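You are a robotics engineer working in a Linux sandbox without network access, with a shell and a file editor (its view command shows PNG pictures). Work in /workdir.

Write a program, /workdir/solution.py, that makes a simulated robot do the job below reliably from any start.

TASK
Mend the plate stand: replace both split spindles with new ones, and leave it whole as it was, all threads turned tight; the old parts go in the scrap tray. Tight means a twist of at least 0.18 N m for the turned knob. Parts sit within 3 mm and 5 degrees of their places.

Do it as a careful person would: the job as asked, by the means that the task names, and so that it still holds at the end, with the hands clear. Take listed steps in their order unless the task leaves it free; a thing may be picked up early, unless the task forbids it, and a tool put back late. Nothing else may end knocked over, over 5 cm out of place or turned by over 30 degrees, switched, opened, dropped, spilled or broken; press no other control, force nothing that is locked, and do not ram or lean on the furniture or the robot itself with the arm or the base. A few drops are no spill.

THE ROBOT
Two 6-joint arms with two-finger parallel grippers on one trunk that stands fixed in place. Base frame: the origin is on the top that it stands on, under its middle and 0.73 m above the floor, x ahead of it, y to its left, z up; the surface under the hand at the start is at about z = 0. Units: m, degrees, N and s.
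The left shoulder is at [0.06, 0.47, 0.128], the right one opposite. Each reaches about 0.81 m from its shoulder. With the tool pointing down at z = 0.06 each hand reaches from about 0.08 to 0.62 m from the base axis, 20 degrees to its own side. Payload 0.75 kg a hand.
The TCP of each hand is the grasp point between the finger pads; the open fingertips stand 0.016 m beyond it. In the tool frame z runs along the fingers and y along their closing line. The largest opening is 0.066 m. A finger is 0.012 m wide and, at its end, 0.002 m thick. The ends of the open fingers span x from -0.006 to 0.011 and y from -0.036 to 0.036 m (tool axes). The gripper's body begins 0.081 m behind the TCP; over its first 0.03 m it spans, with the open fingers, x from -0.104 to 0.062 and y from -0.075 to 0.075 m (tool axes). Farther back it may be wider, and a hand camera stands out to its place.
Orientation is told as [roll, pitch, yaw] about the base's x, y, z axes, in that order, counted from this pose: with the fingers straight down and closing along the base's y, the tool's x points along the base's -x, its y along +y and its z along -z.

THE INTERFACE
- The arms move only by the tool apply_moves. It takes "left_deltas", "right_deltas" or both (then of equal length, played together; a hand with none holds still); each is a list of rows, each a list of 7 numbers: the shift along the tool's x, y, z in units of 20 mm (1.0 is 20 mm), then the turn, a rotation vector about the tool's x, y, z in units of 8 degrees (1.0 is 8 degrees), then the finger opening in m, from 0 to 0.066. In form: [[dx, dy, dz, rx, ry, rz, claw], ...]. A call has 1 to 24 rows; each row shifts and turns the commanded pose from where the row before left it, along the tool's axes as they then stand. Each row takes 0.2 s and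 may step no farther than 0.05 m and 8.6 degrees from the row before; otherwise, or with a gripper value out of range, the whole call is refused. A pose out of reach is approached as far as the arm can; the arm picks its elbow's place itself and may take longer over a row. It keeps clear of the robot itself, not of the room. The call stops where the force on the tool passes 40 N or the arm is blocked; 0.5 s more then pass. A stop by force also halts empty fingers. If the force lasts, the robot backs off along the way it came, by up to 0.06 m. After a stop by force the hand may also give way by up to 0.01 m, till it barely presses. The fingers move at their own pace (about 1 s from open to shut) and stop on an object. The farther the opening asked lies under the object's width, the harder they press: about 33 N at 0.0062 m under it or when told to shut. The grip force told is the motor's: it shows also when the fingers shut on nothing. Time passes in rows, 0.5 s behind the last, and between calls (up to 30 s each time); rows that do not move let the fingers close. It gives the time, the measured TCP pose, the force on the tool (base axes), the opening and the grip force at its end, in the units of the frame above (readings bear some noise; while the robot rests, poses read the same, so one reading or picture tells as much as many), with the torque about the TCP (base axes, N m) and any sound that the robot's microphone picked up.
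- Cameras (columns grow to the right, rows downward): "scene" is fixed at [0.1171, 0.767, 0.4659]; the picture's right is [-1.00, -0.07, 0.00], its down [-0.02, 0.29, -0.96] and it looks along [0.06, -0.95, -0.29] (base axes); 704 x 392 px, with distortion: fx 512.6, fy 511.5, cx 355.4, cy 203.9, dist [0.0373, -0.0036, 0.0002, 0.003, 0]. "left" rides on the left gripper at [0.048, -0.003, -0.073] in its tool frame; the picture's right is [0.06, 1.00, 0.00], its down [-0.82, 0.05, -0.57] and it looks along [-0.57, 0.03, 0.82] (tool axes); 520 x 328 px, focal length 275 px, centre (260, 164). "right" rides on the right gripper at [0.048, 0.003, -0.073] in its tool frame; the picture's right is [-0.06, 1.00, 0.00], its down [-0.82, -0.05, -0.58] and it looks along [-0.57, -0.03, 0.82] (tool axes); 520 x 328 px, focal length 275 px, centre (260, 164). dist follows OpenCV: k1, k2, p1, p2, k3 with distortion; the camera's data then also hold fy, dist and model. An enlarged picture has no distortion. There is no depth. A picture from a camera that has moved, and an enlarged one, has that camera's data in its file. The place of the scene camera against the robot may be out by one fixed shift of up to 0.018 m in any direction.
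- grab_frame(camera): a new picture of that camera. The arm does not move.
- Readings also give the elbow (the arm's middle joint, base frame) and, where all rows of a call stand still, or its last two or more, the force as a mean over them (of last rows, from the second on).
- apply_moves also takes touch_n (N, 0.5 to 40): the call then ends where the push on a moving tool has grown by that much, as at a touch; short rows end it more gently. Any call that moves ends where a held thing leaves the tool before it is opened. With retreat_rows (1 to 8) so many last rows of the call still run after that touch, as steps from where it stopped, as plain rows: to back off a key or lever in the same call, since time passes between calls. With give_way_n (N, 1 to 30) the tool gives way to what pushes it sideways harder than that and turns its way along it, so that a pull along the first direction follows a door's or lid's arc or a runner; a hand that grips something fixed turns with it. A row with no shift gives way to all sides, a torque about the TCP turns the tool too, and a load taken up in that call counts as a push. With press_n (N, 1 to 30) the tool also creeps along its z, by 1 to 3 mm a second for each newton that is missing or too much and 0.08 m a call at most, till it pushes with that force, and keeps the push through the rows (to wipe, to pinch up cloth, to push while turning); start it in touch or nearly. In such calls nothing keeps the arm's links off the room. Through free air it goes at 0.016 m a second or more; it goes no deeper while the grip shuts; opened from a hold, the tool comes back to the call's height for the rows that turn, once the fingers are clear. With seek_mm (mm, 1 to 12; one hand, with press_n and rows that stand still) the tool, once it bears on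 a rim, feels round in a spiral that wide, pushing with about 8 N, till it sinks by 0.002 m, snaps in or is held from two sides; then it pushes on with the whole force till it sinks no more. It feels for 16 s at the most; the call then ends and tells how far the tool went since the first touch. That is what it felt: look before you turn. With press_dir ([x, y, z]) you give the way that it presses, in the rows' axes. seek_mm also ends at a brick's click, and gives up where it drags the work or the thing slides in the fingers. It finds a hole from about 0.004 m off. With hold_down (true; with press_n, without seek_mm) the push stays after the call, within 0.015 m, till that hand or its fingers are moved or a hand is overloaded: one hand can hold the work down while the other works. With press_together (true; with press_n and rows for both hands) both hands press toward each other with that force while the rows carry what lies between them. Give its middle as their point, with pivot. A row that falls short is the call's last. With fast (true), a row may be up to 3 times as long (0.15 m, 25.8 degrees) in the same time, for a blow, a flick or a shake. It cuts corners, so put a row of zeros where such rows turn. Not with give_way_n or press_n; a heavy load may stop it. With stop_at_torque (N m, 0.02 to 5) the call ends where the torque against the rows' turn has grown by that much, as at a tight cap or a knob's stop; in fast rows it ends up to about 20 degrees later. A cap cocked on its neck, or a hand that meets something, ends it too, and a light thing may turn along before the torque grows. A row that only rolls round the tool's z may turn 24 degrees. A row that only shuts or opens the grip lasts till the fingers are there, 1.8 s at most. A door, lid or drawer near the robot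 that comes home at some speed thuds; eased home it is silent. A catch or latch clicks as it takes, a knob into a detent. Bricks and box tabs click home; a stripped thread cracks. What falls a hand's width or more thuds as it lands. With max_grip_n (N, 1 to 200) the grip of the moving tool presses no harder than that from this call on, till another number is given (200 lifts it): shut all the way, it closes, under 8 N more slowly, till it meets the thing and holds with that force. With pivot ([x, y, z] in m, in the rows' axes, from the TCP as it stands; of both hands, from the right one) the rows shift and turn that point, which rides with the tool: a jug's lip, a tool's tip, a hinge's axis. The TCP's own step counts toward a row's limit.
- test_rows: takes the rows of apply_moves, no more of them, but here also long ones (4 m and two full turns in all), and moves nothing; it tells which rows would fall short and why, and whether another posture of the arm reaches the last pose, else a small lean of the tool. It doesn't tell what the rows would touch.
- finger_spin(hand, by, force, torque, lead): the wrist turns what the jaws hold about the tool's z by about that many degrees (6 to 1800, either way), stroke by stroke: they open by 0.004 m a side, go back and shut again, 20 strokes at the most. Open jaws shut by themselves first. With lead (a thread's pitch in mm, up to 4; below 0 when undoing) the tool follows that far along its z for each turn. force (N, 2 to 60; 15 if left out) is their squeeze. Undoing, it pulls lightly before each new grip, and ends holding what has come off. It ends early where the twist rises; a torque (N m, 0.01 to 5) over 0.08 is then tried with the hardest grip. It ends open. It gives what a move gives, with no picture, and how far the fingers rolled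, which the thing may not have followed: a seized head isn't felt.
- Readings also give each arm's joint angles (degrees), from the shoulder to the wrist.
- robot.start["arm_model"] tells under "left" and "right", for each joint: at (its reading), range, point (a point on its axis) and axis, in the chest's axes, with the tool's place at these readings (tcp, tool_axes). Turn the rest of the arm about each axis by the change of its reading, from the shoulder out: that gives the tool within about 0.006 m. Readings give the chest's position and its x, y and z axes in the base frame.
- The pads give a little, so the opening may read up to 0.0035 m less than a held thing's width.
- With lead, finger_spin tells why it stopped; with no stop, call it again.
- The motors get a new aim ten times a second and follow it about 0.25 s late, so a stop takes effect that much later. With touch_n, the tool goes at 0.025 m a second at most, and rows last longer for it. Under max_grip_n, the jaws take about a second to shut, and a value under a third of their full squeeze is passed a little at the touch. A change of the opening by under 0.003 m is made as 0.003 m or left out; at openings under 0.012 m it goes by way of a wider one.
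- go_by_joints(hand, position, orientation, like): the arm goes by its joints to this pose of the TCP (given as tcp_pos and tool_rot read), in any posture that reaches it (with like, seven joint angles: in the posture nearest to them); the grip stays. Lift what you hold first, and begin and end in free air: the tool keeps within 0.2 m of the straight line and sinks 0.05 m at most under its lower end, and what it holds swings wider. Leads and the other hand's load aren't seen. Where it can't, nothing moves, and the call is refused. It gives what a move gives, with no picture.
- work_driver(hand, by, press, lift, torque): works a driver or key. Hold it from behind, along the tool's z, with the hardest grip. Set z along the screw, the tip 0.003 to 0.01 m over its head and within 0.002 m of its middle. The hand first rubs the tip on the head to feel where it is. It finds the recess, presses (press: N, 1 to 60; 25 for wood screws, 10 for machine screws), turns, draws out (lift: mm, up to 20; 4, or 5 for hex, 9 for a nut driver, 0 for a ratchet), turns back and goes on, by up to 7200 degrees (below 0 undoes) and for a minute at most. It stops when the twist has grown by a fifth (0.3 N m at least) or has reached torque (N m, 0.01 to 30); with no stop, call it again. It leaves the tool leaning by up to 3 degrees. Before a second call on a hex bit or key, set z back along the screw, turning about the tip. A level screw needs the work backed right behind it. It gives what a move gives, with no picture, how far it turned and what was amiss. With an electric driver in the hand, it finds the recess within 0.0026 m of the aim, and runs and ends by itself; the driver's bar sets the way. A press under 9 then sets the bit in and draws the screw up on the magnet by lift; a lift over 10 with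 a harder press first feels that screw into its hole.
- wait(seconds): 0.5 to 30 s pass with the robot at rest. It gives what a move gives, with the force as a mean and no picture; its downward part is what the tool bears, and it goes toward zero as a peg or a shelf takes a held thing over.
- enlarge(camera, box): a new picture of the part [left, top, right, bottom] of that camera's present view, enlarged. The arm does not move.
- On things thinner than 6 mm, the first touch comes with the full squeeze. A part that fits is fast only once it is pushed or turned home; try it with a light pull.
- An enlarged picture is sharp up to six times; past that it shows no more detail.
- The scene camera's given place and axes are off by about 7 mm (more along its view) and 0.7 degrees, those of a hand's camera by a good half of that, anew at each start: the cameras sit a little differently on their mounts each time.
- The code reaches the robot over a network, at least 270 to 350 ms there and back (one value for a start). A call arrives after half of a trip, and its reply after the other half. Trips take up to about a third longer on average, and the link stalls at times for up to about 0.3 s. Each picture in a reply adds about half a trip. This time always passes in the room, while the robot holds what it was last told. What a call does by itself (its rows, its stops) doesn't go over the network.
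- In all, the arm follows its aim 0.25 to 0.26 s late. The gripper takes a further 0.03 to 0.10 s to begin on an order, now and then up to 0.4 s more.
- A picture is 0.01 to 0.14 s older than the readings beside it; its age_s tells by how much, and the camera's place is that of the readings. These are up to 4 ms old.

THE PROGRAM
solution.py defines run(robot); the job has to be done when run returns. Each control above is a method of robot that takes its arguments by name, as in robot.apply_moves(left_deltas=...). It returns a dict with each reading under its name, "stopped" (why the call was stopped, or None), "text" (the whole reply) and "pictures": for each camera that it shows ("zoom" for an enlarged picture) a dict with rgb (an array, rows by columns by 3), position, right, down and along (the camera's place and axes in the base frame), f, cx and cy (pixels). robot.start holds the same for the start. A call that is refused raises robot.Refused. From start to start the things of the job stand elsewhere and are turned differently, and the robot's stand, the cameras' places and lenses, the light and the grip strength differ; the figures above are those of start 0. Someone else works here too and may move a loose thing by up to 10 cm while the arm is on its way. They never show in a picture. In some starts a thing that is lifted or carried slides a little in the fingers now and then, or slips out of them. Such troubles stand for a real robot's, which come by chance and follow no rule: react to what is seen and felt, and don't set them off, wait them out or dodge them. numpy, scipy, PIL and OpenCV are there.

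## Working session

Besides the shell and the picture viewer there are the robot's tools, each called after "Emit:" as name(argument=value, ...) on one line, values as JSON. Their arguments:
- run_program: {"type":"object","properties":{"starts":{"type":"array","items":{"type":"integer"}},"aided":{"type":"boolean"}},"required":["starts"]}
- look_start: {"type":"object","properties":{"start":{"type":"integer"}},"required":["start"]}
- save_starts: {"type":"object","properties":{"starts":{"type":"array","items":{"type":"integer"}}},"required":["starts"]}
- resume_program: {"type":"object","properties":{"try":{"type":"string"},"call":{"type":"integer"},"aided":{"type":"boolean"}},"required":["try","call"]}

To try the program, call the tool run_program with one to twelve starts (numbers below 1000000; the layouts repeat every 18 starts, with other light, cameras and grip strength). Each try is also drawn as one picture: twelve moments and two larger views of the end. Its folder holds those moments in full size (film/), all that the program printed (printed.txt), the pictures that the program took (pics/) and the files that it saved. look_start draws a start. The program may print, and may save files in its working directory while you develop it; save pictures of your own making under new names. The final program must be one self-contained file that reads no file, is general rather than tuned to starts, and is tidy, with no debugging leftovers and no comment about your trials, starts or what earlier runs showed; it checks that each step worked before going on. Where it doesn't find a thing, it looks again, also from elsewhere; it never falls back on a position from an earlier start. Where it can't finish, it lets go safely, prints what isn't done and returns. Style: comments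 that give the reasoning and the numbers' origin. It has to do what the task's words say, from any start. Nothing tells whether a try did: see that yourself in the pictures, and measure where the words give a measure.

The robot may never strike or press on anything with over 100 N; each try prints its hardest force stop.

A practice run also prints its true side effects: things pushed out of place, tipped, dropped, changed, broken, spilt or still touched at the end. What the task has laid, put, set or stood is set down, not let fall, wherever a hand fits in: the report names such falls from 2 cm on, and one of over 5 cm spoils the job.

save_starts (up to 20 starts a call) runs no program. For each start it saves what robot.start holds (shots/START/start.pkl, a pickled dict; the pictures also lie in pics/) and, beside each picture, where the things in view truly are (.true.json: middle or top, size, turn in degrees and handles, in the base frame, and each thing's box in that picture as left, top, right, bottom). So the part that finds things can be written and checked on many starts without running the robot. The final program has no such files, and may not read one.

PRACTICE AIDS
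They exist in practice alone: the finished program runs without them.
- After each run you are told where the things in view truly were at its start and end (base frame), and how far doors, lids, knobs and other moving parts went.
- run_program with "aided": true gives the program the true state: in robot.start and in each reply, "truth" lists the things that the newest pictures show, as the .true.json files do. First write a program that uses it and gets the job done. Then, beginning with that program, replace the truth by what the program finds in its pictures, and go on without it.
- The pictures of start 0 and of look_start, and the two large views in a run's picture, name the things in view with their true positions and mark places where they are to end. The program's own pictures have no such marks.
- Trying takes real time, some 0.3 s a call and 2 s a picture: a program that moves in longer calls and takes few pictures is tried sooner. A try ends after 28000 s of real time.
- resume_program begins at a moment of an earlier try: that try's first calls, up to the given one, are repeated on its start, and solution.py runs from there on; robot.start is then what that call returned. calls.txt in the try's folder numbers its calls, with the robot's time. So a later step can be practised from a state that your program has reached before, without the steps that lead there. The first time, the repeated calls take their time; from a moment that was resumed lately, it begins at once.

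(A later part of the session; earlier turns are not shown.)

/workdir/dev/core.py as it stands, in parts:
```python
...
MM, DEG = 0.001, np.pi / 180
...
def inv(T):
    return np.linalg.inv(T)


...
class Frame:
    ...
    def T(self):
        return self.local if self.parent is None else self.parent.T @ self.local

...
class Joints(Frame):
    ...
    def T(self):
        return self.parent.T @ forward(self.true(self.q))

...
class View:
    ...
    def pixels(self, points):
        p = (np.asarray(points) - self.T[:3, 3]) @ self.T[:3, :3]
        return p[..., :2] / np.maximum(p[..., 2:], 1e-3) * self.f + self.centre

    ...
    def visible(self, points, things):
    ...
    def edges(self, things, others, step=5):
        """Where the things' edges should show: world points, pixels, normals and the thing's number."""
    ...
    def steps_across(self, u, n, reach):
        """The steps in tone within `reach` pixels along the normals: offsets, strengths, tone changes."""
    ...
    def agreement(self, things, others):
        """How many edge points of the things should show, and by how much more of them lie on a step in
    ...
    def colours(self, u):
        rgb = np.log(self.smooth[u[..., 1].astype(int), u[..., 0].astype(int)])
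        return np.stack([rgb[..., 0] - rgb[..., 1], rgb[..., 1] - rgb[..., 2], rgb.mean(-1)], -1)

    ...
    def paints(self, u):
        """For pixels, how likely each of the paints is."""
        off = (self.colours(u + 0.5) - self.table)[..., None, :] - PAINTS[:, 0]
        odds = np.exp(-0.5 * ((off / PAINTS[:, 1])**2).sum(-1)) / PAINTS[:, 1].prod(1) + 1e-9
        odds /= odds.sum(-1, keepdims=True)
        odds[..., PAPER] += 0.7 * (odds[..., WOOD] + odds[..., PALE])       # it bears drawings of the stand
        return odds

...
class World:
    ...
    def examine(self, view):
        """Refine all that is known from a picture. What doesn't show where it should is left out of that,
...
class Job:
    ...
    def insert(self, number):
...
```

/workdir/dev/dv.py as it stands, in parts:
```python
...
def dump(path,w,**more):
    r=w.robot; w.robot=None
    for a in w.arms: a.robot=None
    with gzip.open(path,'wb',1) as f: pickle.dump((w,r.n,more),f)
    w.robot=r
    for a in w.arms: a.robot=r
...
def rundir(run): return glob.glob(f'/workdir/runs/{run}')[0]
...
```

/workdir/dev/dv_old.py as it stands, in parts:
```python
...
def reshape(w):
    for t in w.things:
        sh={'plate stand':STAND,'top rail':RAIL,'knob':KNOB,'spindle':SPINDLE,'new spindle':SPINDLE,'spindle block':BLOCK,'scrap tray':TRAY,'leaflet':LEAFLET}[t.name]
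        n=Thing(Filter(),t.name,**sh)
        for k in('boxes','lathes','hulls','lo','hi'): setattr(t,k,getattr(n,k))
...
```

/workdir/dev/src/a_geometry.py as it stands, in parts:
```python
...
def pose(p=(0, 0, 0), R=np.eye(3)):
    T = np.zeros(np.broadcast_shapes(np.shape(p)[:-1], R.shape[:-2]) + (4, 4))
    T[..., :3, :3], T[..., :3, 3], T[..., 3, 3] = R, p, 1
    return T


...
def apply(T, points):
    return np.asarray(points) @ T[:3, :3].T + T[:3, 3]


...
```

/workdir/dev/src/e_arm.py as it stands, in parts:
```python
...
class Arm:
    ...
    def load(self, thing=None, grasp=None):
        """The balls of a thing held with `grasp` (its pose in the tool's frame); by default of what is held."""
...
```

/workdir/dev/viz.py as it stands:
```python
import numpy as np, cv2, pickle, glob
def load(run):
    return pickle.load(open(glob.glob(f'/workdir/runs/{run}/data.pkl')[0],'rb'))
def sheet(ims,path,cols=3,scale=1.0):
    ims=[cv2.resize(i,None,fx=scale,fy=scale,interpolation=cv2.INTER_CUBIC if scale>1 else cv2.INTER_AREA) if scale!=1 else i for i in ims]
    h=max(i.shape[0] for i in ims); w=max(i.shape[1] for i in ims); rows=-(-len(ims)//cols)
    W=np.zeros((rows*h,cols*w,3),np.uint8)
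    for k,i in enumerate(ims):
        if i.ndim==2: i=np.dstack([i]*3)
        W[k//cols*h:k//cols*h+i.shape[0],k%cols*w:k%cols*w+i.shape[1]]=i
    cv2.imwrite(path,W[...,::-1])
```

Emit:
run_program(starts=[501,503], aided=true)

```text
start 501: the program ran to its end; ended at 1308 s after 676 calls; force stops 0; side effects: none; picture: runs/048_start501/film.png
truly, at the start (base frame, m): plate stand middle [0.242, -0.032, 0.094], turned -121.0 degrees; top rail middle [0.203, -0.009, 0.166], turned -121.0 degrees; spindle middle [0.215, 0.011, 0.096], turned -121.0 degrees; spindle middle [0.309, 0.205, 0.082], turned 15.0 degrees; spindle middle [0.168, -0.07, 0.096], turned -121.0 degrees; turned knob middle [0.263, 0.092, 0.193], turned -121.0 degrees; turned knob middle [0.144, -0.111, 0.193], turned -121.0 degrees; split spindle middle [0.239, 0.051, 0.096], turned -121.0 degrees; split spindle middle [0.192, -0.03, 0.096], turned -121.0 degrees; spindle block middle [0.283, 0.203, 0.011], turned -85.0 degrees; scrap tray middle [0.26, -0.255, 0.015], turned -90.0 degrees; plate stand leaflet middle [0.53, -0.078, 0.133], turned -99.0 degrees
truly, at the end (base frame, m): plate stand middle [0.247, -0.039, 0.094], turned -113.0 degrees; top rail middle [0.206, -0.022, 0.166], turned -113.0 degrees; spindle middle [0.233, 0.043, 0.096], turned -105.0 degrees; spindle middle [0.215, 0.0, 0.096], turned -113.0 degrees; spindle middle [0.197, -0.044, 0.096], turned 159.0 degrees; spindle middle [0.179, -0.087, 0.096], turned -113.0 degrees; turned knob middle [0.251, 0.087, 0.193], turned -141.0 degrees; turned knob middle [0.16, -0.131, 0.193], turned 3.0 degrees; split spindle middle [0.251, -0.254, 0.01], turned 82.0 degrees; split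 spindle middle [0.256, -0.27, 0.019], turned -86.0 degrees; scrap tray middle [0.26, -0.255, 0.015], turned -90.0 degrees; spindle block middle [0.281, 0.205, 0.011], turned -85.0 degrees
True
676 calls 1307 s; cpu 158

start 503: the program ran to its end; ended at 1542 s after 729 calls; force stops 0; side effects: none; picture: runs/048_start503/film.png
truly, at the start (base frame, m): plate stand middle [0.209, -0.077, 0.094], turned -82.0 degrees; top rail middle [0.165, -0.083, 0.166], turned -82.0 degrees; spindle middle [0.071, 0.157, 0.082], turned -113.0 degrees; spindle middle [0.161, -0.06, 0.096], turned -82.0 degrees; spindle middle [0.119, 0.137, 0.082], turned -13.0 degrees; spindle middle [0.175, -0.153, 0.096], turned -82.0 degrees; turned knob middle [0.148, 0.034, 0.193], turned -82.0 degrees; turned knob middle [0.181, -0.2, 0.193], turned -82.0 degrees; split spindle middle [0.155, -0.013, 0.096], turned -82.0 degrees; split spindle middle [0.168, -0.106, 0.096], turned -82.0 degrees; scrap tray top [0.16, -0.305, 0.004], turned -90.0 degrees; plate stand leaflet middle [0.463, -0.072, 0.133], turned -99.0 degrees; scrap tray middle [0.16, -0.305, 0.015], turned -90.0 degrees
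truly, at the end (base frame, m): plate stand middle [0.212, -0.061, 0.094], turned -88.0 degrees; top rail middle [0.167, -0.063, 0.166], turned -89.0 degrees; spindle middle [0.167, -0.086, 0.096], turned -29.0 degrees; spindle middle [0.166, -0.039, 0.096], turned -88.0 degrees; spindle middle [0.165, 0.008, 0.096], turned 68.0 degrees; spindle middle [0.168, -0.133, 0.096], turned -88.0 degrees; turned knob middle [0.163, 0.055, 0.193], turned -165.0 degrees; turned knob middle [0.17, -0.18, 0.193], turned 100.0 degrees; split spindle middle [0.155, -0.302, 0.01], turned 81.0 degrees; split spindle middle [0.159, -0.336, 0.011], turned -91.0 degrees; scrap tray top [0.16, -0.305, 0.004], turned -90.0 degrees; scrap tray middle [0.16, -0.305, 0.015], turned -90.0 degrees
True
729 calls 1542 s; cpu 190 ['#418 the plate stand is not where it was', '#588 the knob is not where it was']
```

```bash
cd /workdir; grep -v "^  File\|^    \|Traceback" runs/048_start503/log.txt | grep -B6 -A8 TROUBLE | cut -c1-170; python3 -c "import threadpoolctl" ; grep -n "STEP\|DID" runs/048_start501/log.txt | cut -c1-150 | tail -12
```

```text
#399 vantage 200 1.0 [-0.9   0.35 -0.27] 0.877
#404 side 0.805
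#414 land 0 [ 0.22  0.08 33.86  0.72  0.1  33.95] [-0.21 -0.36 30.8  -0.9  -0.39 30.97]
#415 down [ 0.11 -0.42 26.27 -1.03 -0.47 26.45]
#417 side 0.755
#418 reconsider plate stand False [0.24 0.27 0.24 0.03 0.01 0.  ] 0.001
#418 TROUBLE replace_rail the plate stand is not where it was
core.Trouble: the plate stand is not where it was
#425 reconsider plate stand True [0.53 0.53 0.52 0.53 0.53 0.31] 0.001
#425 reconsider scrap tray False [0.29 0.3  0.27 0.03 0.03 0.02] 0.003
#426 reconsider knob False [0.43 0.37 0.42 0.4  0.41 0.39] 0.001
#430 vantage 200 1.0 [-0.76  0.63 -0.15] 0.732
#434 side 0.62
#442 land 0 [ 0.27 -0.05 34.96  0.67 -0.03 34.45] [-0.1   0.01 31.13 -0.82 -0.02 31.45]
#443 down [ 0.11 -0.18 27.18 -0.6  -0.21 27.53]
--
#575 twist 0.37
#576 twist 0.45
#576 tight 0.068 [0.19 0.3  0.38]
#580 DID 10 screw_on 218  stand 4/-0 | knob 4/-6 | p tray 4/0 |  block 5/-1 | eaflet 3/-0
#580 STEP screw the second knob on tight
#588 reconsider knob False [0.03 0.04 0.02] 0.001
#588 TROUBLE screw_on the knob is not where it was
core.Trouble: the knob is not where it was
#598 reconsider knob True [0.45 0.43 0.42 0.11 0.01 0.01] 0.052
#599 reconsider plate stand False [0.39 0.4  0.39 0.39 0.17 0.02] 0.0
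#610 reconsider leaflet False [0.37 0.39 0.38] 0.0
#618 vantage 200 1.0 [-0.57 -0.8  -0.18] 0.474
#623 side nan
#624 vantage 200 1.0 [-0.9  -0.35 -0.25] 0.079
#628 side 0.727
52:#268 STEP put the first new spindle in
62:#310 DID 7 insert 74  stand 8/-0 | p rail 7/-1 | knob 7/11 | knob 9/-7 | p tray 11/0 |  block 8/0 | eaflet 9/-0
63:#310 STEP put the second new spindle in
72:#355 DID 8 insert 82  stand 8/-0 | p rail 7/-1 | knob 7/11 | knob 9/-7 | p tray 11/0 |  block 8/-1 | eaflet 8/-0
73:#355 STEP put the top rail back
94:#435 DID 9 replace_rail 120  stand 9/-0 | knob 7/11 | knob 9/-7 | p tray 11/0 |  block 8/-1 | eaflet 8/0
95:#435 STEP screw the first knob on tight
132:#557 DID 10 screw_on 217  stand 9/-0 | knob 9/-7 | p tray 11/0 |  block 8/-1 | eaflet 9/-1
133:#557 STEP screw the second knob on tight
165:#673 DID 11 screw_on 212  stand 9/0 | p tray 11/-0 |  block 8/-1 | eaflet 10/-1
166:#673 STEP slide the stand back, if it was moved
168:#673 DID 12 slide_back 0  stand 9/0 | p tray 11/-0 |  block 8/-1 | eaflet 10/-1Traceback (most recent call last):
  File "<string>", line 1, in <module>
    import threadpoolctl
ModuleNotFoundError: No module named 'threadpoolctl'
```

```bash
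cd /workdir; export OPENBLAS_NUM_THREADS=1; cat runs/047_start501/pics/434_right.json; echo; python3 - <<'EOF'
import cv2,numpy as np,json
np.set_printoptions(precision=3,suppress=True)
d='/workdir/runs/047_start501/pics/'
for n in ('233_right','244_right','251_right','404_right','407_right','431_right','434_right','444_right','451_right','739_right'):
    j=json.load(open(d+n+'.json')); print(n,np.array(j['position']),np.array(j['along']),np.array(j['down']))
ims=[cv2.resize(cv2.imread(d+f'{n}.png'),None,fx=1.5,fy=1.5) for n in ('404_right','407_right','431_right','434_right','444_right','739_right')]
cv2.imwrite('/workdir/pics/s.jpg',np.vstack([np.hstack(ims[k:k+2]) for k in (0,2,4)]))
EOF
sed -n 380,400p runs/047_start501/calls.txt | tr '\n' ';'
```

```text
{"position": [0.3916, -0.0459, 0.1218], "right": [0.9957, -0.0692, 0.0603], "down": [-0.0914, -0.8066, 0.5839], "along": [0.0082, -0.587, -0.8095], "f": 274.9, "cx": 260.0, "cy": 164.0, "age_s": 0.135}
233_right [ 0.188 -0.059  0.27 ] [ 0.261  0.538 -0.802] [0.263 0.759 0.595]
244_right [ 0.388 -0.082  0.127] [ 0.001 -0.597 -0.802] [-0.103 -0.798  0.594]
251_right [ 0.39  -0.081  0.135] [-0.004 -0.602 -0.798] [-0.105 -0.794  0.599]
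404_right [ 0.397 -0.075  0.15 ] [-0.006 -0.656 -0.755] [-0.121 -0.749  0.652]
407_right [ 0.39  -0.074  0.117] [-0.012 -0.654 -0.757] [-0.108 -0.752  0.651]
431_right [ 0.394 -0.045  0.152] [ 0.031 -0.581 -0.813] [-0.068 -0.813  0.578]
434_right [ 0.392 -0.046  0.122] [ 0.008 -0.587 -0.809] [-0.091 -0.807  0.584]
444_right [ 0.186 -0.058  0.296] [ 0.266  0.538 -0.8  ] [0.27  0.755 0.597]
451_right [ 0.186 -0.061  0.279] [ 0.267  0.55  -0.791] [0.252 0.753 0.608]
739_right [ 0.183 -0.085  0.258] [ 0.392  0.713 -0.582] [0.236 0.533 0.812]
380 833.1 s apply_moves;381 834.5 s apply_moves;382 836.2 s apply_moves;383 840.5 s apply_moves;384 841.7 s apply_moves;385 842.8 s apply_moves;386 843.1 s grab_frame;387 845.0 s apply_moves;388 846.0 s apply_moves;389 846.4 s grab_frame;390 849.1 s apply_moves;391 850.2 s apply_moves;392 851.3 s apply_moves;393 852.9 s apply_moves;394 855.4 s apply_moves;395 861.5 s apply_moves;396 865.2 s apply_moves;397 866.4 s apply_moves;398 866.7 s grab_frame;399 868.3 s apply_moves;400 875.5 s apply_moves;
```

View /workdir/pics/s.jpg

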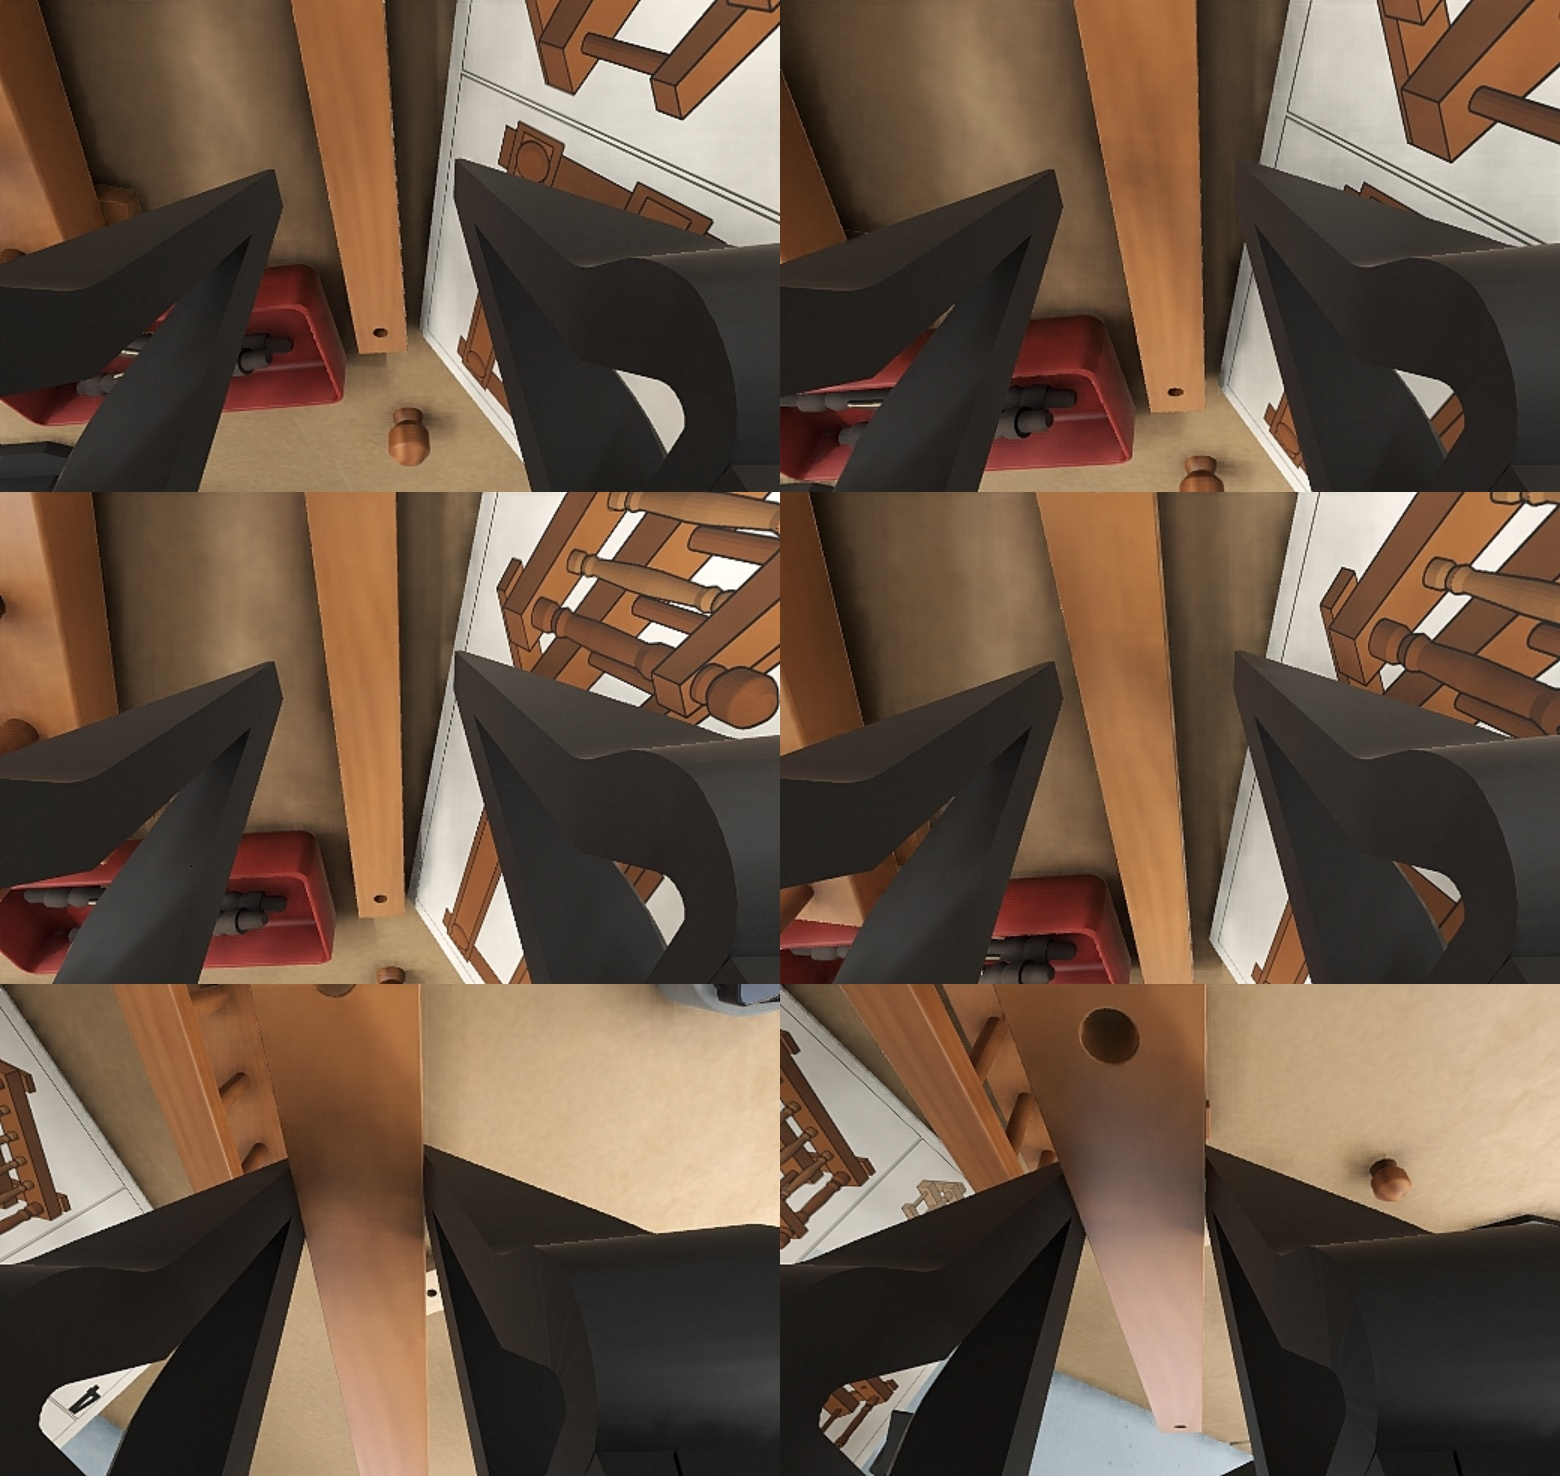

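```bash
cd /workdir; grep -l "slipped\|left the tool\|leaves" runs/*/log.txt runs/*/printed.txt 2>/dev/null; for f in $(grep -l "slipped" runs/0[34][0-5]*/log.txt); do echo == $f; grep -v "^  File\|^    \|Traceback" $f | grep -m1 -B5 -A8 "slipped" | cut -c1-330; done
```

```text
runs/040_start102/log.txt
runs/043_start305/log.txt
runs/043_start306/log.txt
runs/043_start312/log.txt
runs/046_start420/log.txt
runs/046_start421/log.txt
runs/046_start422/log.txt
runs/046_start423/log.txt
runs/046_start424/log.txt
runs/046_start425/log.txt
runs/040_start102/printed.txt
runs/043_start305/printed.txt
runs/046_start420/printed.txt
runs/046_start421/printed.txt
runs/046_start422/printed.txt
runs/046_start423/printed.txt
runs/046_start424/printed.txt
runs/046_start425/printed.txt
== runs/040_start102/log.txt
#357 seen [-0.38  0.33  7.45]
#361 push [0.1  0.42 3.44] False
#365 push [ 0.3   0.38 -0.15] False
#367 STEP 7 replace_rail
   #382 712.2 left  [0.2955, 0.2192, 0.1032] F [-0.4, -1.2, -0.2] [0.0, -0.08, 0.08] gap 0.0 26.1 ['stopped in row 4 (left hand): the held thing left the tool; the commanded pose is now the measured one']
core.Slipped: the top rail slipped out of the left hand
#385 pic right sur 3.2 scrap t:53/0.62
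385 FAILED 7 replace_rail Slipped('the top rail slipped out of the left hand')
== runs/043_start305/log.txt
#180 regrip 6.464 [0.39 0.65 1.75] 0.02
#186 regrip 6.676 [0.22 1.85 0.88] 0.1
#201 DID 2 unscrew 151  stand 2/-0 | knob 3/-6 | knob 2/-0 | p tray 2/0 |  block 1/-0 | eaflet 2/-1
#201 STEP lift the top rail off
   #220 470.4 left  [0.3031, 0.2891, 0.0591] F [1.2, -1.2, 0.2] [0.12, 0.0, 0.04] gap 0.0 21.1 ['stopped in row 11 (left hand): the held thing left the tool; the commanded pose is now the measured one']
#220 TROUBLE put_aside the top rail slipped out of the left hand
core.Slipped: the top rail slipped out of the left hand
#229 reconsider plate stand False [0.38 0.38 0.37 0.28 0.03 0.01] 0.001
#229 reconsider top rail True [0.62 0.53 0.52] 0.04
#230 reconsider top rail True [0.55 0.52 0.52 0.54 0.44 0.41] 0.001
#230 DID 3 put_aside 63  stand 1/0 | p rail 1/-0 | knob 2/-6 | knob 1/-0 | p tray 1/-0 |  block 0/-1 | eaflet 1/-0
#230 STEP tell the split spindles from the sound ones
#230 DID 4 find_split 0  stand 1/0 | p rail 1/-0 | knob 2/-6 | knob 1/-0 | p tray 1/-0 |  block 0/-1 | eaflet 1/-0
#230 STEP lay the first split spindle in the scrap tray
```

```bash
cd /workdir; for s in 306 312; do grep -n -i -B2 -A3 "slipped" runs/043_start$s/log.txt | cut -c1-220 | head -14; done; grep -c "left the tool" runs/*/log.txt | grep -v ":0"; grep -c "left the tool" runs/*/printed.txt | grep -v ":0"; ls runs/*/log.txt | wc -l; cat dev/t40.py; for r in runs/04[0238]_start*; do echo -n "$(basename $r): "; tail -1 $r/log.txt | cut -c1-200; done
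```

```text
runs/040_start102/log.txt:1
runs/043_start305/log.txt:1
runs/043_start306/log.txt:1
runs/043_start312/log.txt:2
41
from dv import *
import sys
builtins.LOG=lambda *a:print('    ',*a)
d=rundir(sys.argv[1]); a,b=map(int,sys.argv[2].split('-'))
def err(w,t,truth):
    c=[x for n in NAMES[t.name] for x in tr(truth,n)]; st=tr(truth,'plate stand')
    if not c or not st: return ''
    S=TT(st[0]); loc=apply(inv(w.stand.T),t.middle)
    x=min(c,key=lambda x:np.linalg.norm(loc-apply(inv(S),x['centre'])))
    return f"{(loc-apply(inv(S),x['centre']))*1000} tilt {angle(t.T[:3,2],Z)/DEG:.1f}/{x['tilt']}"
for f in sorted(glob.glob(d+'/v*.gz')):
    n=int(f[-7:-3])
    if a<=n<=b:
        w,n,m=load(f); v=m['view']; h=[x for x in w.arms if x.held]
        if not h: continue
        t=h[0].held; e0=err(w,t,m['truth']); w.examine(v)
        print(n,'own ' if v.camera is h[0].camera else 'side',e0,'->',err(w,t,m['truth']),'%d %.2f'%v.agreement([t],w.known))
040_start100: 636 DONE
040_start101: 675 DONE
040_start102: 385 FAILED 7 replace_rail Slipped('the top rail slipped out of the left hand')
040_start103: 600 DONE
040_start104: 392 FAILED 5 insert Trouble('the new spindle does not go into its place')
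040_start105: 660 DONE
040_start106: 658 DONE
040_start107: 614 DONE
040_start109: 652 DONE
040_start110: 614 DONE
040_start111: 471 FAILED 7 replace_rail Trouble('no hand can take the top rail where it has to go')
040_start113: 646 DONE
042_start301: 763 calls 1446 s; cpu 156 ['#339 a move of the left hand was refused: row 1 steps farther than a row can; nothing moved']
042_start302: 658 calls 1307 s; cpu 146 
043_start303: 782 calls 1379 s; cpu 175 ['#491 the top rail does not go all the way down']
043_start304: 653 calls 1324 s; cpu 152 
043_start305: 938 calls 1905 s; cpu 246 ['#220 the top rail slipped out of the left hand', '#283 an old spindle is not in the scrap tray', '#362 an old spindle is not in the scrap tray', '#816 the knob is not where
043_start306: 675 calls 1388 s; cpu 158 ['#622 the knob is not where it was']
043_start307: 713 calls 1393 s; cpu 158 
043_start308: 660 calls 1323 s; cpu 197 
043_start309: 695 calls 1419 s; cpu 188 
043_start310: 689 calls 1371 s; cpu 184 
043_start311: 601 calls 1714 s; cpu 387 ['#236 an old spindle is not in the scrap tray', '#308 an old spindle is not in the scrap tray', '#378 an old spindle is not in the scrap tray', '#448 an old spindle is not i
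043_start312: 336 calls 1138 s; cpu 416 ['#43 the knob is not where it was', '#79 the knob is not where it was', '#103 the knob is not where it was', '#179 the knob is not where it was', '#254 the knob is not where
043_start313: 629 calls 1742 s; cpu 350 ['#252 an old spindle is not in the scrap tray', '#332 an old spindle is not in the scrap tray', '#409 an old spindle is not in the scrap tray', '#480 an old spindle is not i
043_start314: 633 calls 1357 s; cpu 189 
048_start501: 676 calls 1307 s; cpu 158 
048_start503: 729 calls 1542 s; cpu 190 ['#418 the plate stand is not where it was', '#588 the knob is not where it was']
```

```bash
cd /workdir; grep -B4 -A6 "left the tool" runs/043_start306/log.txt | cut -c1-260; echo; grep -v "^  File\|^    \|Traceback" runs/043_start312/log.txt | grep -B3 -A3 "left the tool" | cut -c1-240; echo; grep -v "^  File\|^    \|Traceback" runs/046_start422/log.txt | sed -n 38,52p | cut -c1-200
```

```text
#594 regrip 3.116 [ 0.56 -0.08  0.79] -0.14
#601 regrip 2.475 [ 1.15 -1.93 -0.2 ] -0.11
#608 regrip 1.54 [1.08 0.17 0.57] -0.08
#614 regrip 0.787 [0.89 0.56 0.79] -0.12
   #619 1284.3 right {'stop_at_torque': 0.12} [0.3207, -0.1631, 0.1953] F [2.9, 3.2, 4.5] [-0.01, 0.08, -0.1] gap 0.0 26.2 ['stopped in row 6 (right hand): the held thing left the tool; the commanded pose is now the measured one']
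#622 reconsider plate stand False [0.15 0.14 0.12 0.11 0.05 0.02] 0.003
#622 TROUBLE screw_on the knob is not where it was
Traceback (most recent call last):
  File "/workdir/dev/core.py", line 1783, in run_down
    if self.regrip(arm, end, 1, arm.q[5] - start) < 1.8 * MM and not free:
       ~~~~~~~~~~~^^^^^^^^^^^^^^^^^^^^^^^^^^^^^^^

#52 reconsider plate stand True [0.48 0.47 0.48 0.48 0.47 0.01] 0.04
#52 reconsider scrap tray False [0.65 0.62 0.33] 0.019
#71 regrip 1.862 [9.75 4.42 2.09] 0.11
   #76 224.9 left  [0.2042, 0.0695, 0.1903] F [-0.3, -0.9, 0.3] [-0.16, 0.03, 0.11] gap 0.0 25.4 ['stopped in row 6 (left hand): the held thing left the tool; the commanded pose is now the measured one']
#79 reconsider plate stand False [0.39 0.19 0.02 0.1  0.03 0.01] 0.039
#79 TROUBLE unscrew the knob is not where it was
core.Trouble: the knob is not where it was
#86 reconsider plate stand True [0.42 0.42 0.41 0.22 0.04 0.03] 0.051
   #100 277.8 left  [0.1877, 0.0534, 0.1942] F [1.1, -0.6, 0.0] [-0.19, 0.03, 0.05] gap 0.0 24.0 ['stopped in row 12 (left hand): the held thing left the tool; the commanded pose is now the measured one']
#103 reconsider plate stand False [0.15 0.18 0.14 0.02 0.02 0.02] 0.001
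#103 reconsider spindle block False [ 0.1   0.09  0.    0.06  0.03 -0.  ] 0.173
#103 TROUBLE unscrew the knob is not where it was

#145 regrip 3.784 [-1.44  0.07 -0.55] 0.1
#152 regrip 4.59 [-1.23 -0.3   0.05] 0.07
#158 regrip 5.265 [-1.24  0.42  0.1 ] 0.11
#164 regrip 6.041 [-0.46 -0.36  0.35] 0.06
#169 regrip 6.474 [-1.35  0.43  0.55] 0.07
#175 regrip 6.516 [-0.98  0.37  1.2 ] 0.09
#190 DID 2 unscrew 152  stand 7/-1 | knob 6/10 | knob 4/1 | p tray 7/-1 |  block 4/-0 | eaflet 10/-1
#190 STEP lift the top rail off
#203 INJECT drop top rail [ 400.17 -251.35  202.41]
   #204 510.9 right  [0.4056, -0.2414, 0.2142] F [4.4, 5.1, 0.8] [0.06, -0.06, -0.05] gap 0.0371 0.1 ['heard: thud']
#205 TROUBLE put_aside the top rail slipped out of the right hand
core.Slipped: the top rail slipped out of the right hand
#215 reconsider top rail True [0.29 0.28 0.22] 0.2
#216 reconsider plate stand False [0.38 0.39 0.39 0.39 0.38 0.03] 0.0
#216 reconsider top rail True [0.35 0.29 0.23] 0.199
```

```bash
cd /workdir; export OPENBLAS_NUM_THREADS=1; python3 - <<'EOF'
import sys; sys.path.insert(0,'dev')
import cv2,glob,numpy as np
from viz import sheet
pick={420:(-1,),421:(-2,),422:(-1,),423:(-2,),424:(-2,),425:(-1,)}
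ims=[]
for s in pick:
    fs=sorted(glob.glob(f'/workdir/runs/046_start{s}/o*.jpg'))
    ims+= [cv2.resize(cv2.imread(f)[...,::-1],(780,492)) for f in fs[-3:]]
sheet(ims,'/workdir/pics/s.jpg',3,0.7)
EOF
```

```text
(no output)
```

View /workdir/pics/s.jpg

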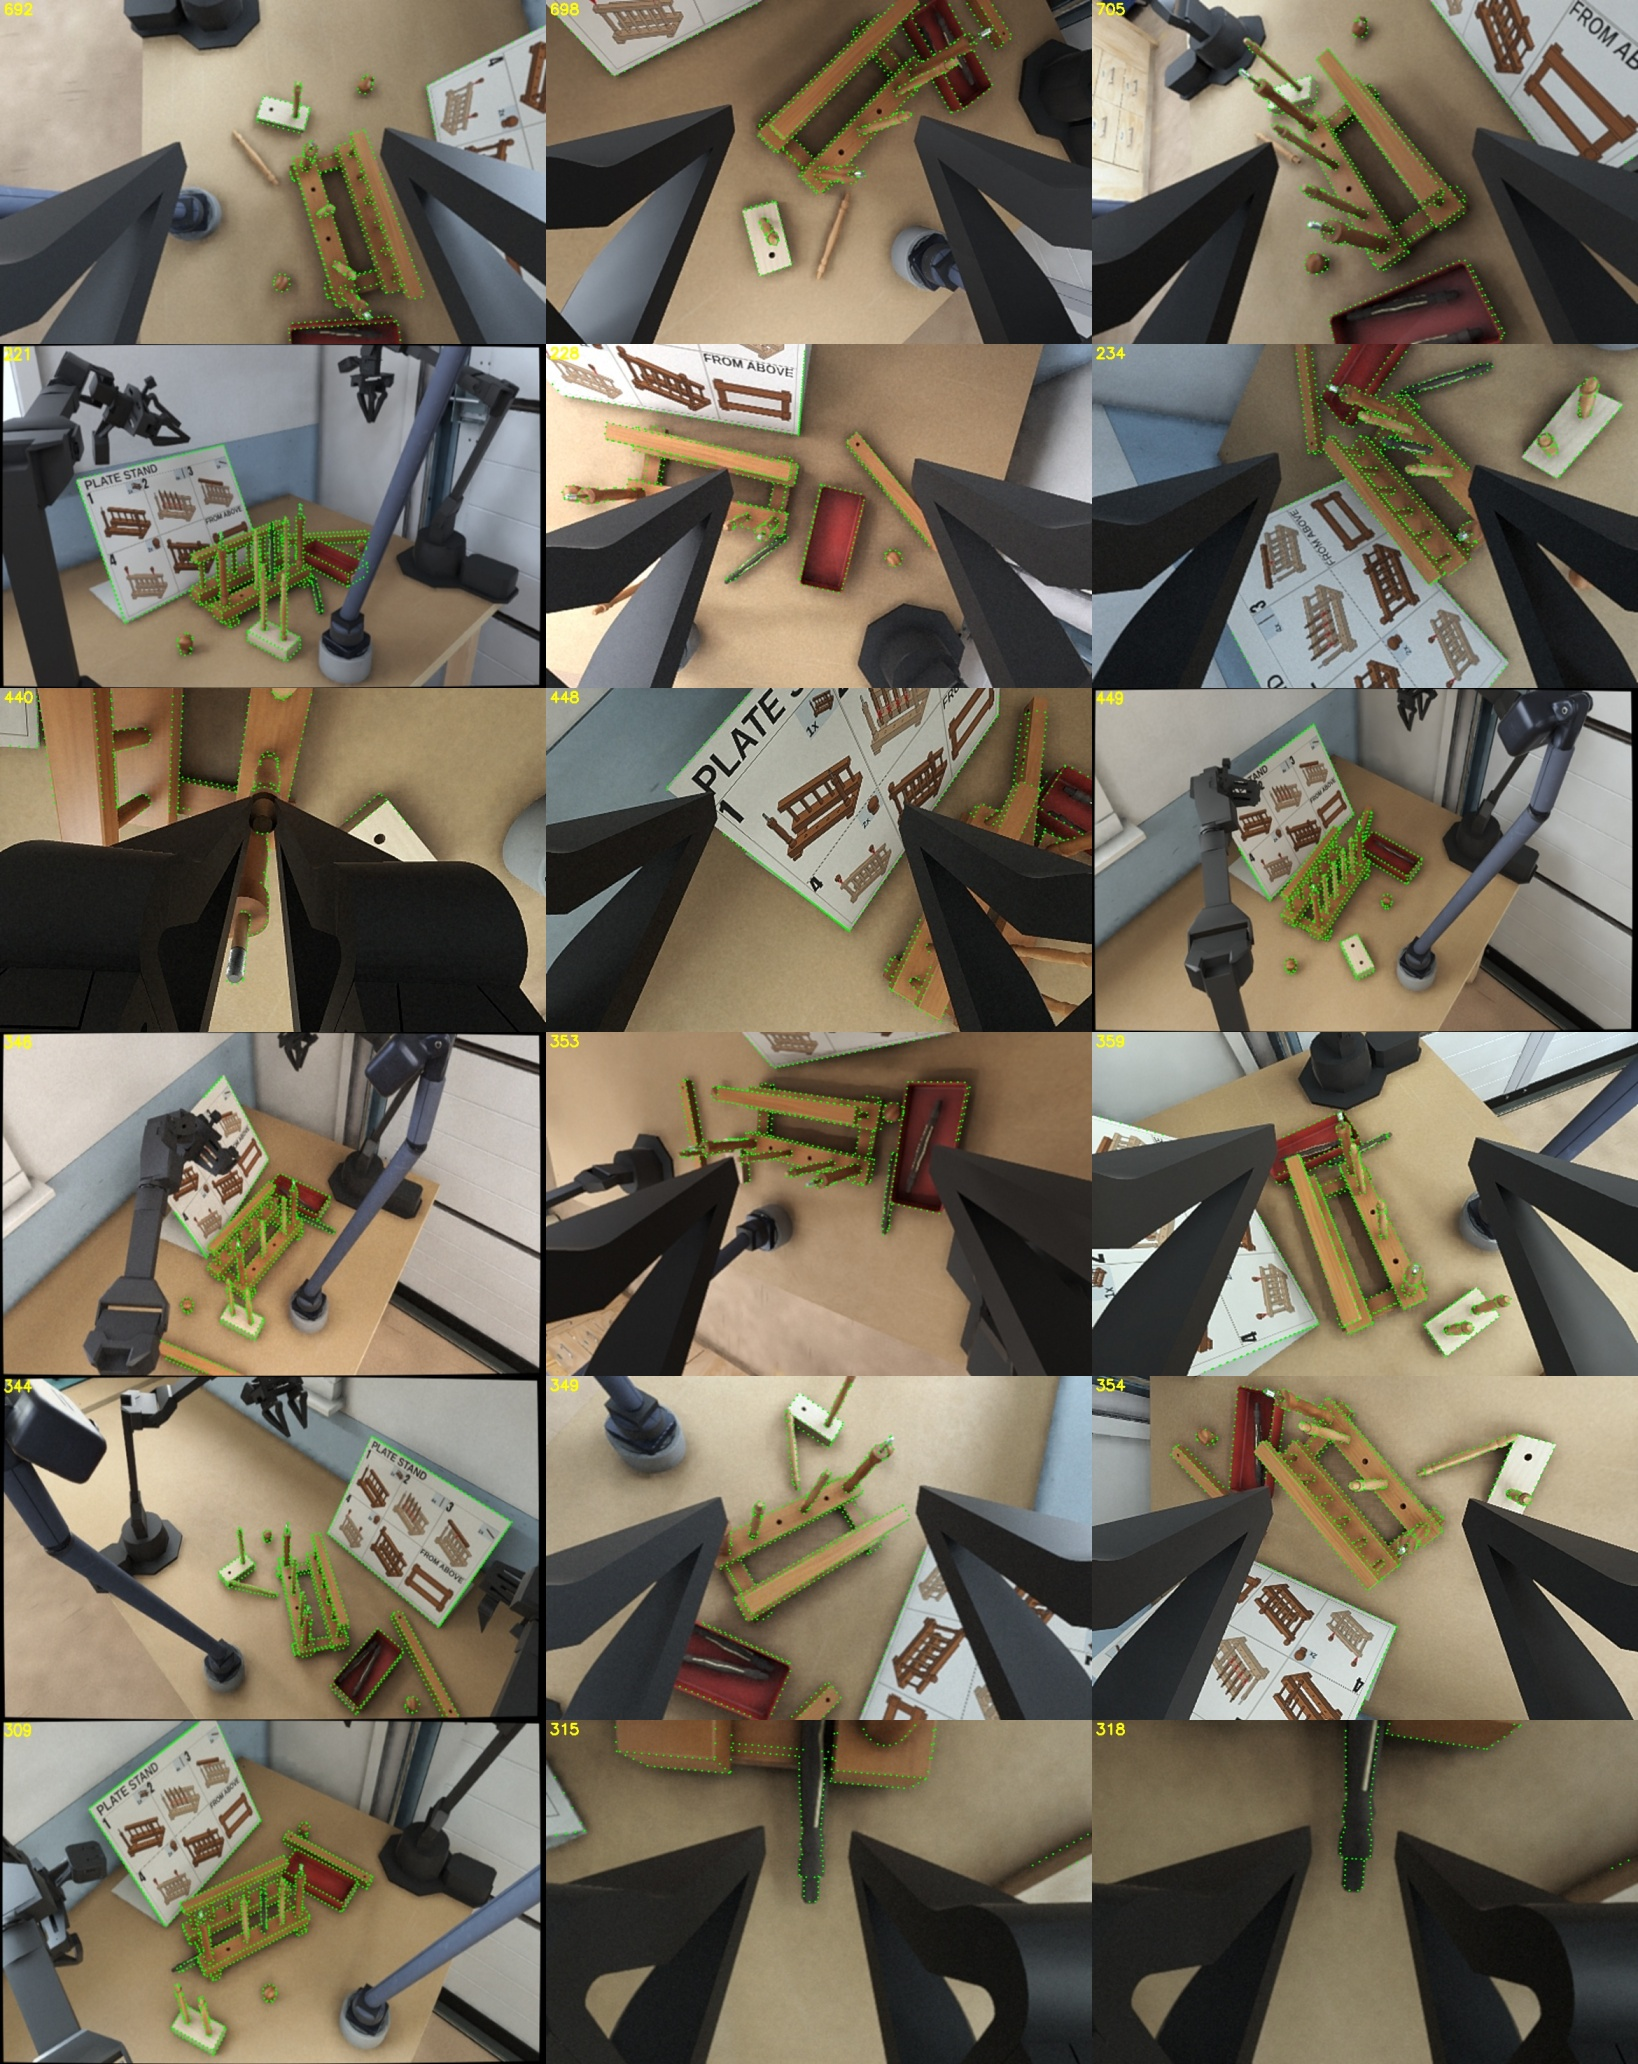

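```bash
cd /workdir/dev; export OPENBLAS_NUM_THREADS=1; cat > t51.py <<'EOF'
from dv import *
import sys
builtins.LOG=lambda *a:None
def parts(v,w,t):
    pts,u,n,_=v.edges([t],w.known,step=3)
    if len(u)<8: return 0,0,0,0
    o,s,_=v.steps_across(u,n,6); s=s**2/(s**2+.04**2)
    l,on,r=((s*np.exp(-.5*(o-a)**2)).max(1) for a in(-4,0,4)); sc=on-(l+r)/2
    e=abs(apply(inv(t.T),pts)[:,0])>t.hi[0]-1e-4
    return len(u),sc.mean(),e.sum(),sc[e].mean() if e.any() else 0
out=[]
for d in sys.argv[2:]:
  for f in sorted(glob.glob(rundir(d)+'/v*.gz')):
    w,n,m=load(f); v=m['view']; t=w.rail
    if t.parent is w.stand or not t.placed or t.lost: continue
    if v.agreement([t],w.known)[0]<45: continue
    w.examine(v)
    kind='table' if not t.parent else 'own' if t.parent is v.camera.parent else 'side'
    L=t.local.copy(); row=[]
    for s in(0,-70,-35,-15,15,35,70):
        t.local=L@pose((s*MM,0,0)); row.append(parts(v,w,t))
    out.append((d,n,kind,np.array(row)))
pickle.dump(out,open(sys.argv[1],'wb'))
EOF
python3 t51.py /tmp/e1.pkl 043_start303 043_start304 043_start306 043_start307 048_start501 043_start314 & python3 t51.py /tmp/e2.pkl 043_start305 043_start308 043_start309 043_start310 048_start503 042_start302; wait
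python3 - <<'EOF'
import pickle,numpy as np
np.set_printoptions(precision=2,suppress=True)
out=pickle.load(open('/tmp/e1.pkl','rb'))+pickle.load(open('/tmp/e2.pkl','rb'))
for kind in('table','own','side'):
    R=np.array([o[3] for o in out if o[2]==kind]); ok=R[:,0,2]>=10
    print(kind,len(R),ok.sum(),'all',np.quantile(R[:,0,1],[0,.05,.25,.5,.9]),'ends',np.quantile(R[ok,0,3],[0,.05,.25,.5,.9]),'n',np.quantile(R[ok,0,2],[.1,.5,.9]))
    W=R[:,1:].reshape(-1,4); ok=W[:,2]>=10
    print('   wrong',len(W),ok.sum(),'all',np.quantile(W[:,1],[.1,.5,.9]),'ends',np.quantile(W[ok,3],[.1,.5,.9,.97,1]))
for o in out:
    if o[3][0,2]>=10 and o[3][0,3]<.2: print(o[:3],o[3][0])
EOF
```

```text
table 115 60 all [0.37 0.42 0.59 0.75 0.89] ends [0.3  0.39 0.64 0.75 0.88] n [10. 11. 16.]
   wrong 690 301 all [0.33 0.6  0.81] ends [-0.05  0.01  0.11  0.19  0.41]
own 133 26 all [0.34 0.72 0.79 0.84 0.9 ] ends [-0.12  0.27  0.81  0.85  0.9 ] n [10. 11. 12.]
   wrong 798 285 all [0.66 0.79 0.87] ends [-0.22  0.    0.16  0.3   0.43]
side 108 97 all [0.51 0.58 0.73 0.78 0.83] ends [0.55 0.61 0.67 0.73 0.85] n [11.6 18.  33.8]
   wrong 648 538 all [0.43 0.65 0.77] ends [-0.08 -0.    0.09  0.15  0.36]
('043_start309', 225, 'own') [283.     0.7   11.    -0.12]
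('048_start503', 220, 'own') [270.     0.34  12.     0.12]
```

```bash
cd /workdir/dev; export OPENBLAS_NUM_THREADS=1; grep -n "agreement" src/*.py; cat > t52.py <<'EOF'
from dv import *
builtins.LOG=lambda *a:None
# colours of the parts, against the table's
import collections
acc=collections.defaultdict(list)
for d in('043_start303','043_start304','043_start308','048_start501','048_start503','046_start424','046_start423'):
    for f in sorted(glob.glob(rundir(d)+'/v*.gz'))[4::4]:
        w,n,m=load(f); v=m['view']
        if v.table is None or v.camera is w.scene: continue
        v.T=v.camera.T
        for t in w.known:
            if t.lost or t.name not in('new spindle','old spindle','knob','top rail'): continue
            p=apply(t.T,t.core); p=p[v.visible(p,set(w.known)-{t})]
            if len(p)<3 or v.agreement([t],w.known)[1]<.3: continue
            acc[t.name+str(t.paint)].append(np.median(v.colours(v.pixels(p)+.5)-v.table,0))
for k,a in acc.items(): print(k,len(a),np.quantile(a,[.1,.5,.9],0).T.round(2).tolist())
for n in(692,698):
    w,n,m=load(f'/workdir/runs/046_start420/v{n:04d}.gz'); v=m['view']
    a,b=((243,135),(272,178)) if n==692 else((298,200),(276,265))
    u=np.linspace(a,b,8)/.7/1.5-([0,0] if n==692 else [0,0]); print((v.colours(u)-v.table).T); print(v.paints(u)[:,:2].T)
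EOF
python3 t52.py
```

```text
src/d_vision.py:97:    def agreement(self, things, others):
src/f_world.py:131:        count, score = view.agreement(self.riders(thing), self.known)
new spindle1 95 [[0.18, 0.26, 0.3], [0.14, 0.22, 0.26], [-0.96, -0.71, -0.33]]
top rail1 121 [[0.1, 0.2, 0.28], [0.01, 0.18, 0.23], [-0.7, -0.23, 0.06]]
old spindle1 97 [[-0.03, 0.22, 0.3], [-0.13, 0.17, 0.26], [-1.07, -0.74, -0.29]]
old spindle2 2 [[-0.08, -0.07, -0.07], [-0.2, -0.2, -0.19], [-0.96, -0.76, -0.56]]
[[-0.    0.01  0.02  0.02  0.03  0.05  0.07  0.09]
 [-0.02 -0.01  0.02  0.01  0.01  0.02  0.04  0.07]
 [ 0.04  0.02 -0.    0.15  0.11  0.07  0.06 -0.01]]
[[0.99 0.99 0.99 0.99 0.99 0.95 0.27 0.  ]
 [0.   0.   0.   0.   0.   0.01 0.44 0.89]]
[[ 0.07  0.04  0.02  0.01 -0.01  0.   -0.    0.  ]
 [-0.   -0.   -0.01 -0.02 -0.03 -0.01 -0.03 -0.02]
 [-0.01  0.26  0.3   0.36  0.45  0.43  0.41  0.43]]
[[0.91 0.98 0.99 0.99 0.99 0.99 0.99 0.99]
 [0.01 0.   0.   0.   0.   0.   0.   0.  ]]
```

```bash
cd /workdir/dev; export OPENBLAS_NUM_THREADS=1; cat > t53.py <<'EOF'
from dv import *
builtins.LOG=lambda *a:None
ims=[]
for n in(692,698):
    w,n,m=load(f'/workdir/runs/046_start420/v{n:04d}.gz'); v=m['view']; v.T=v.camera.T
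    c=v.pixels(np.array([.126,.106,.006])).astype(int)
    U=np.stack(np.meshgrid(np.arange(c[0]-60,c[0]+60),np.arange(c[1]-60,c[1]+60)),-1)
    P=v.paints(U); C=v.colours(U+.5)-v.table
    ims+=[v.rgb[U[...,1],U[...,0]],(P[...,[1,0,2]]*255).astype(np.uint8),np.clip(C*[600,600,120]+100,0,255).astype(np.uint8)]
    print(v.table, C[60,50:70,:].T)
sheet(ims,'/workdir/pics/s.jpg',3,4)
EOF
python3 t53.py
```

```text
[0.09 0.17 5.06] [[ 0.    0.01  0.02  0.02  0.03  0.04  0.05  0.07  0.09  0.11  0.12  0.12  0.09  0.07  0.05  0.03  0.03  0.03  0.02  0.02]
 [ 0.    0.01  0.02  0.03  0.03  0.04  0.05  0.07  0.08  0.09  0.11  0.11  0.09  0.05  0.02  0.01  0.01  0.02  0.03  0.03]
 [-0.02 -0.06 -0.12 -0.17 -0.23 -0.28 -0.32 -0.31 -0.25 -0.18 -0.15 -0.1  -0.02  0.07  0.15  0.17  0.11 -0.   -0.11 -0.13]]
[0.18 0.24 4.73] [[-0.03 -0.02 -0.01  0.01  0.03  0.04  0.02  0.   -0.    0.01  0.04  0.06  0.09  0.09  0.06  0.03  0.01  0.   -0.   -0.01]
 [-0.01 -0.01 -0.    0.01  0.04  0.05  0.01 -0.02 -0.02  0.01  0.04  0.07  0.09  0.08  0.05  0.01 -0.   -0.   -0.   -0.01]
 [ 0.14  0.08  0.03 -0.01 -0.02  0.09  0.28  0.41  0.45  0.41  0.34  0.25  0.12  0.01 -0.06 -0.03  0.01  0.02  0.04  0.1 ]]
```

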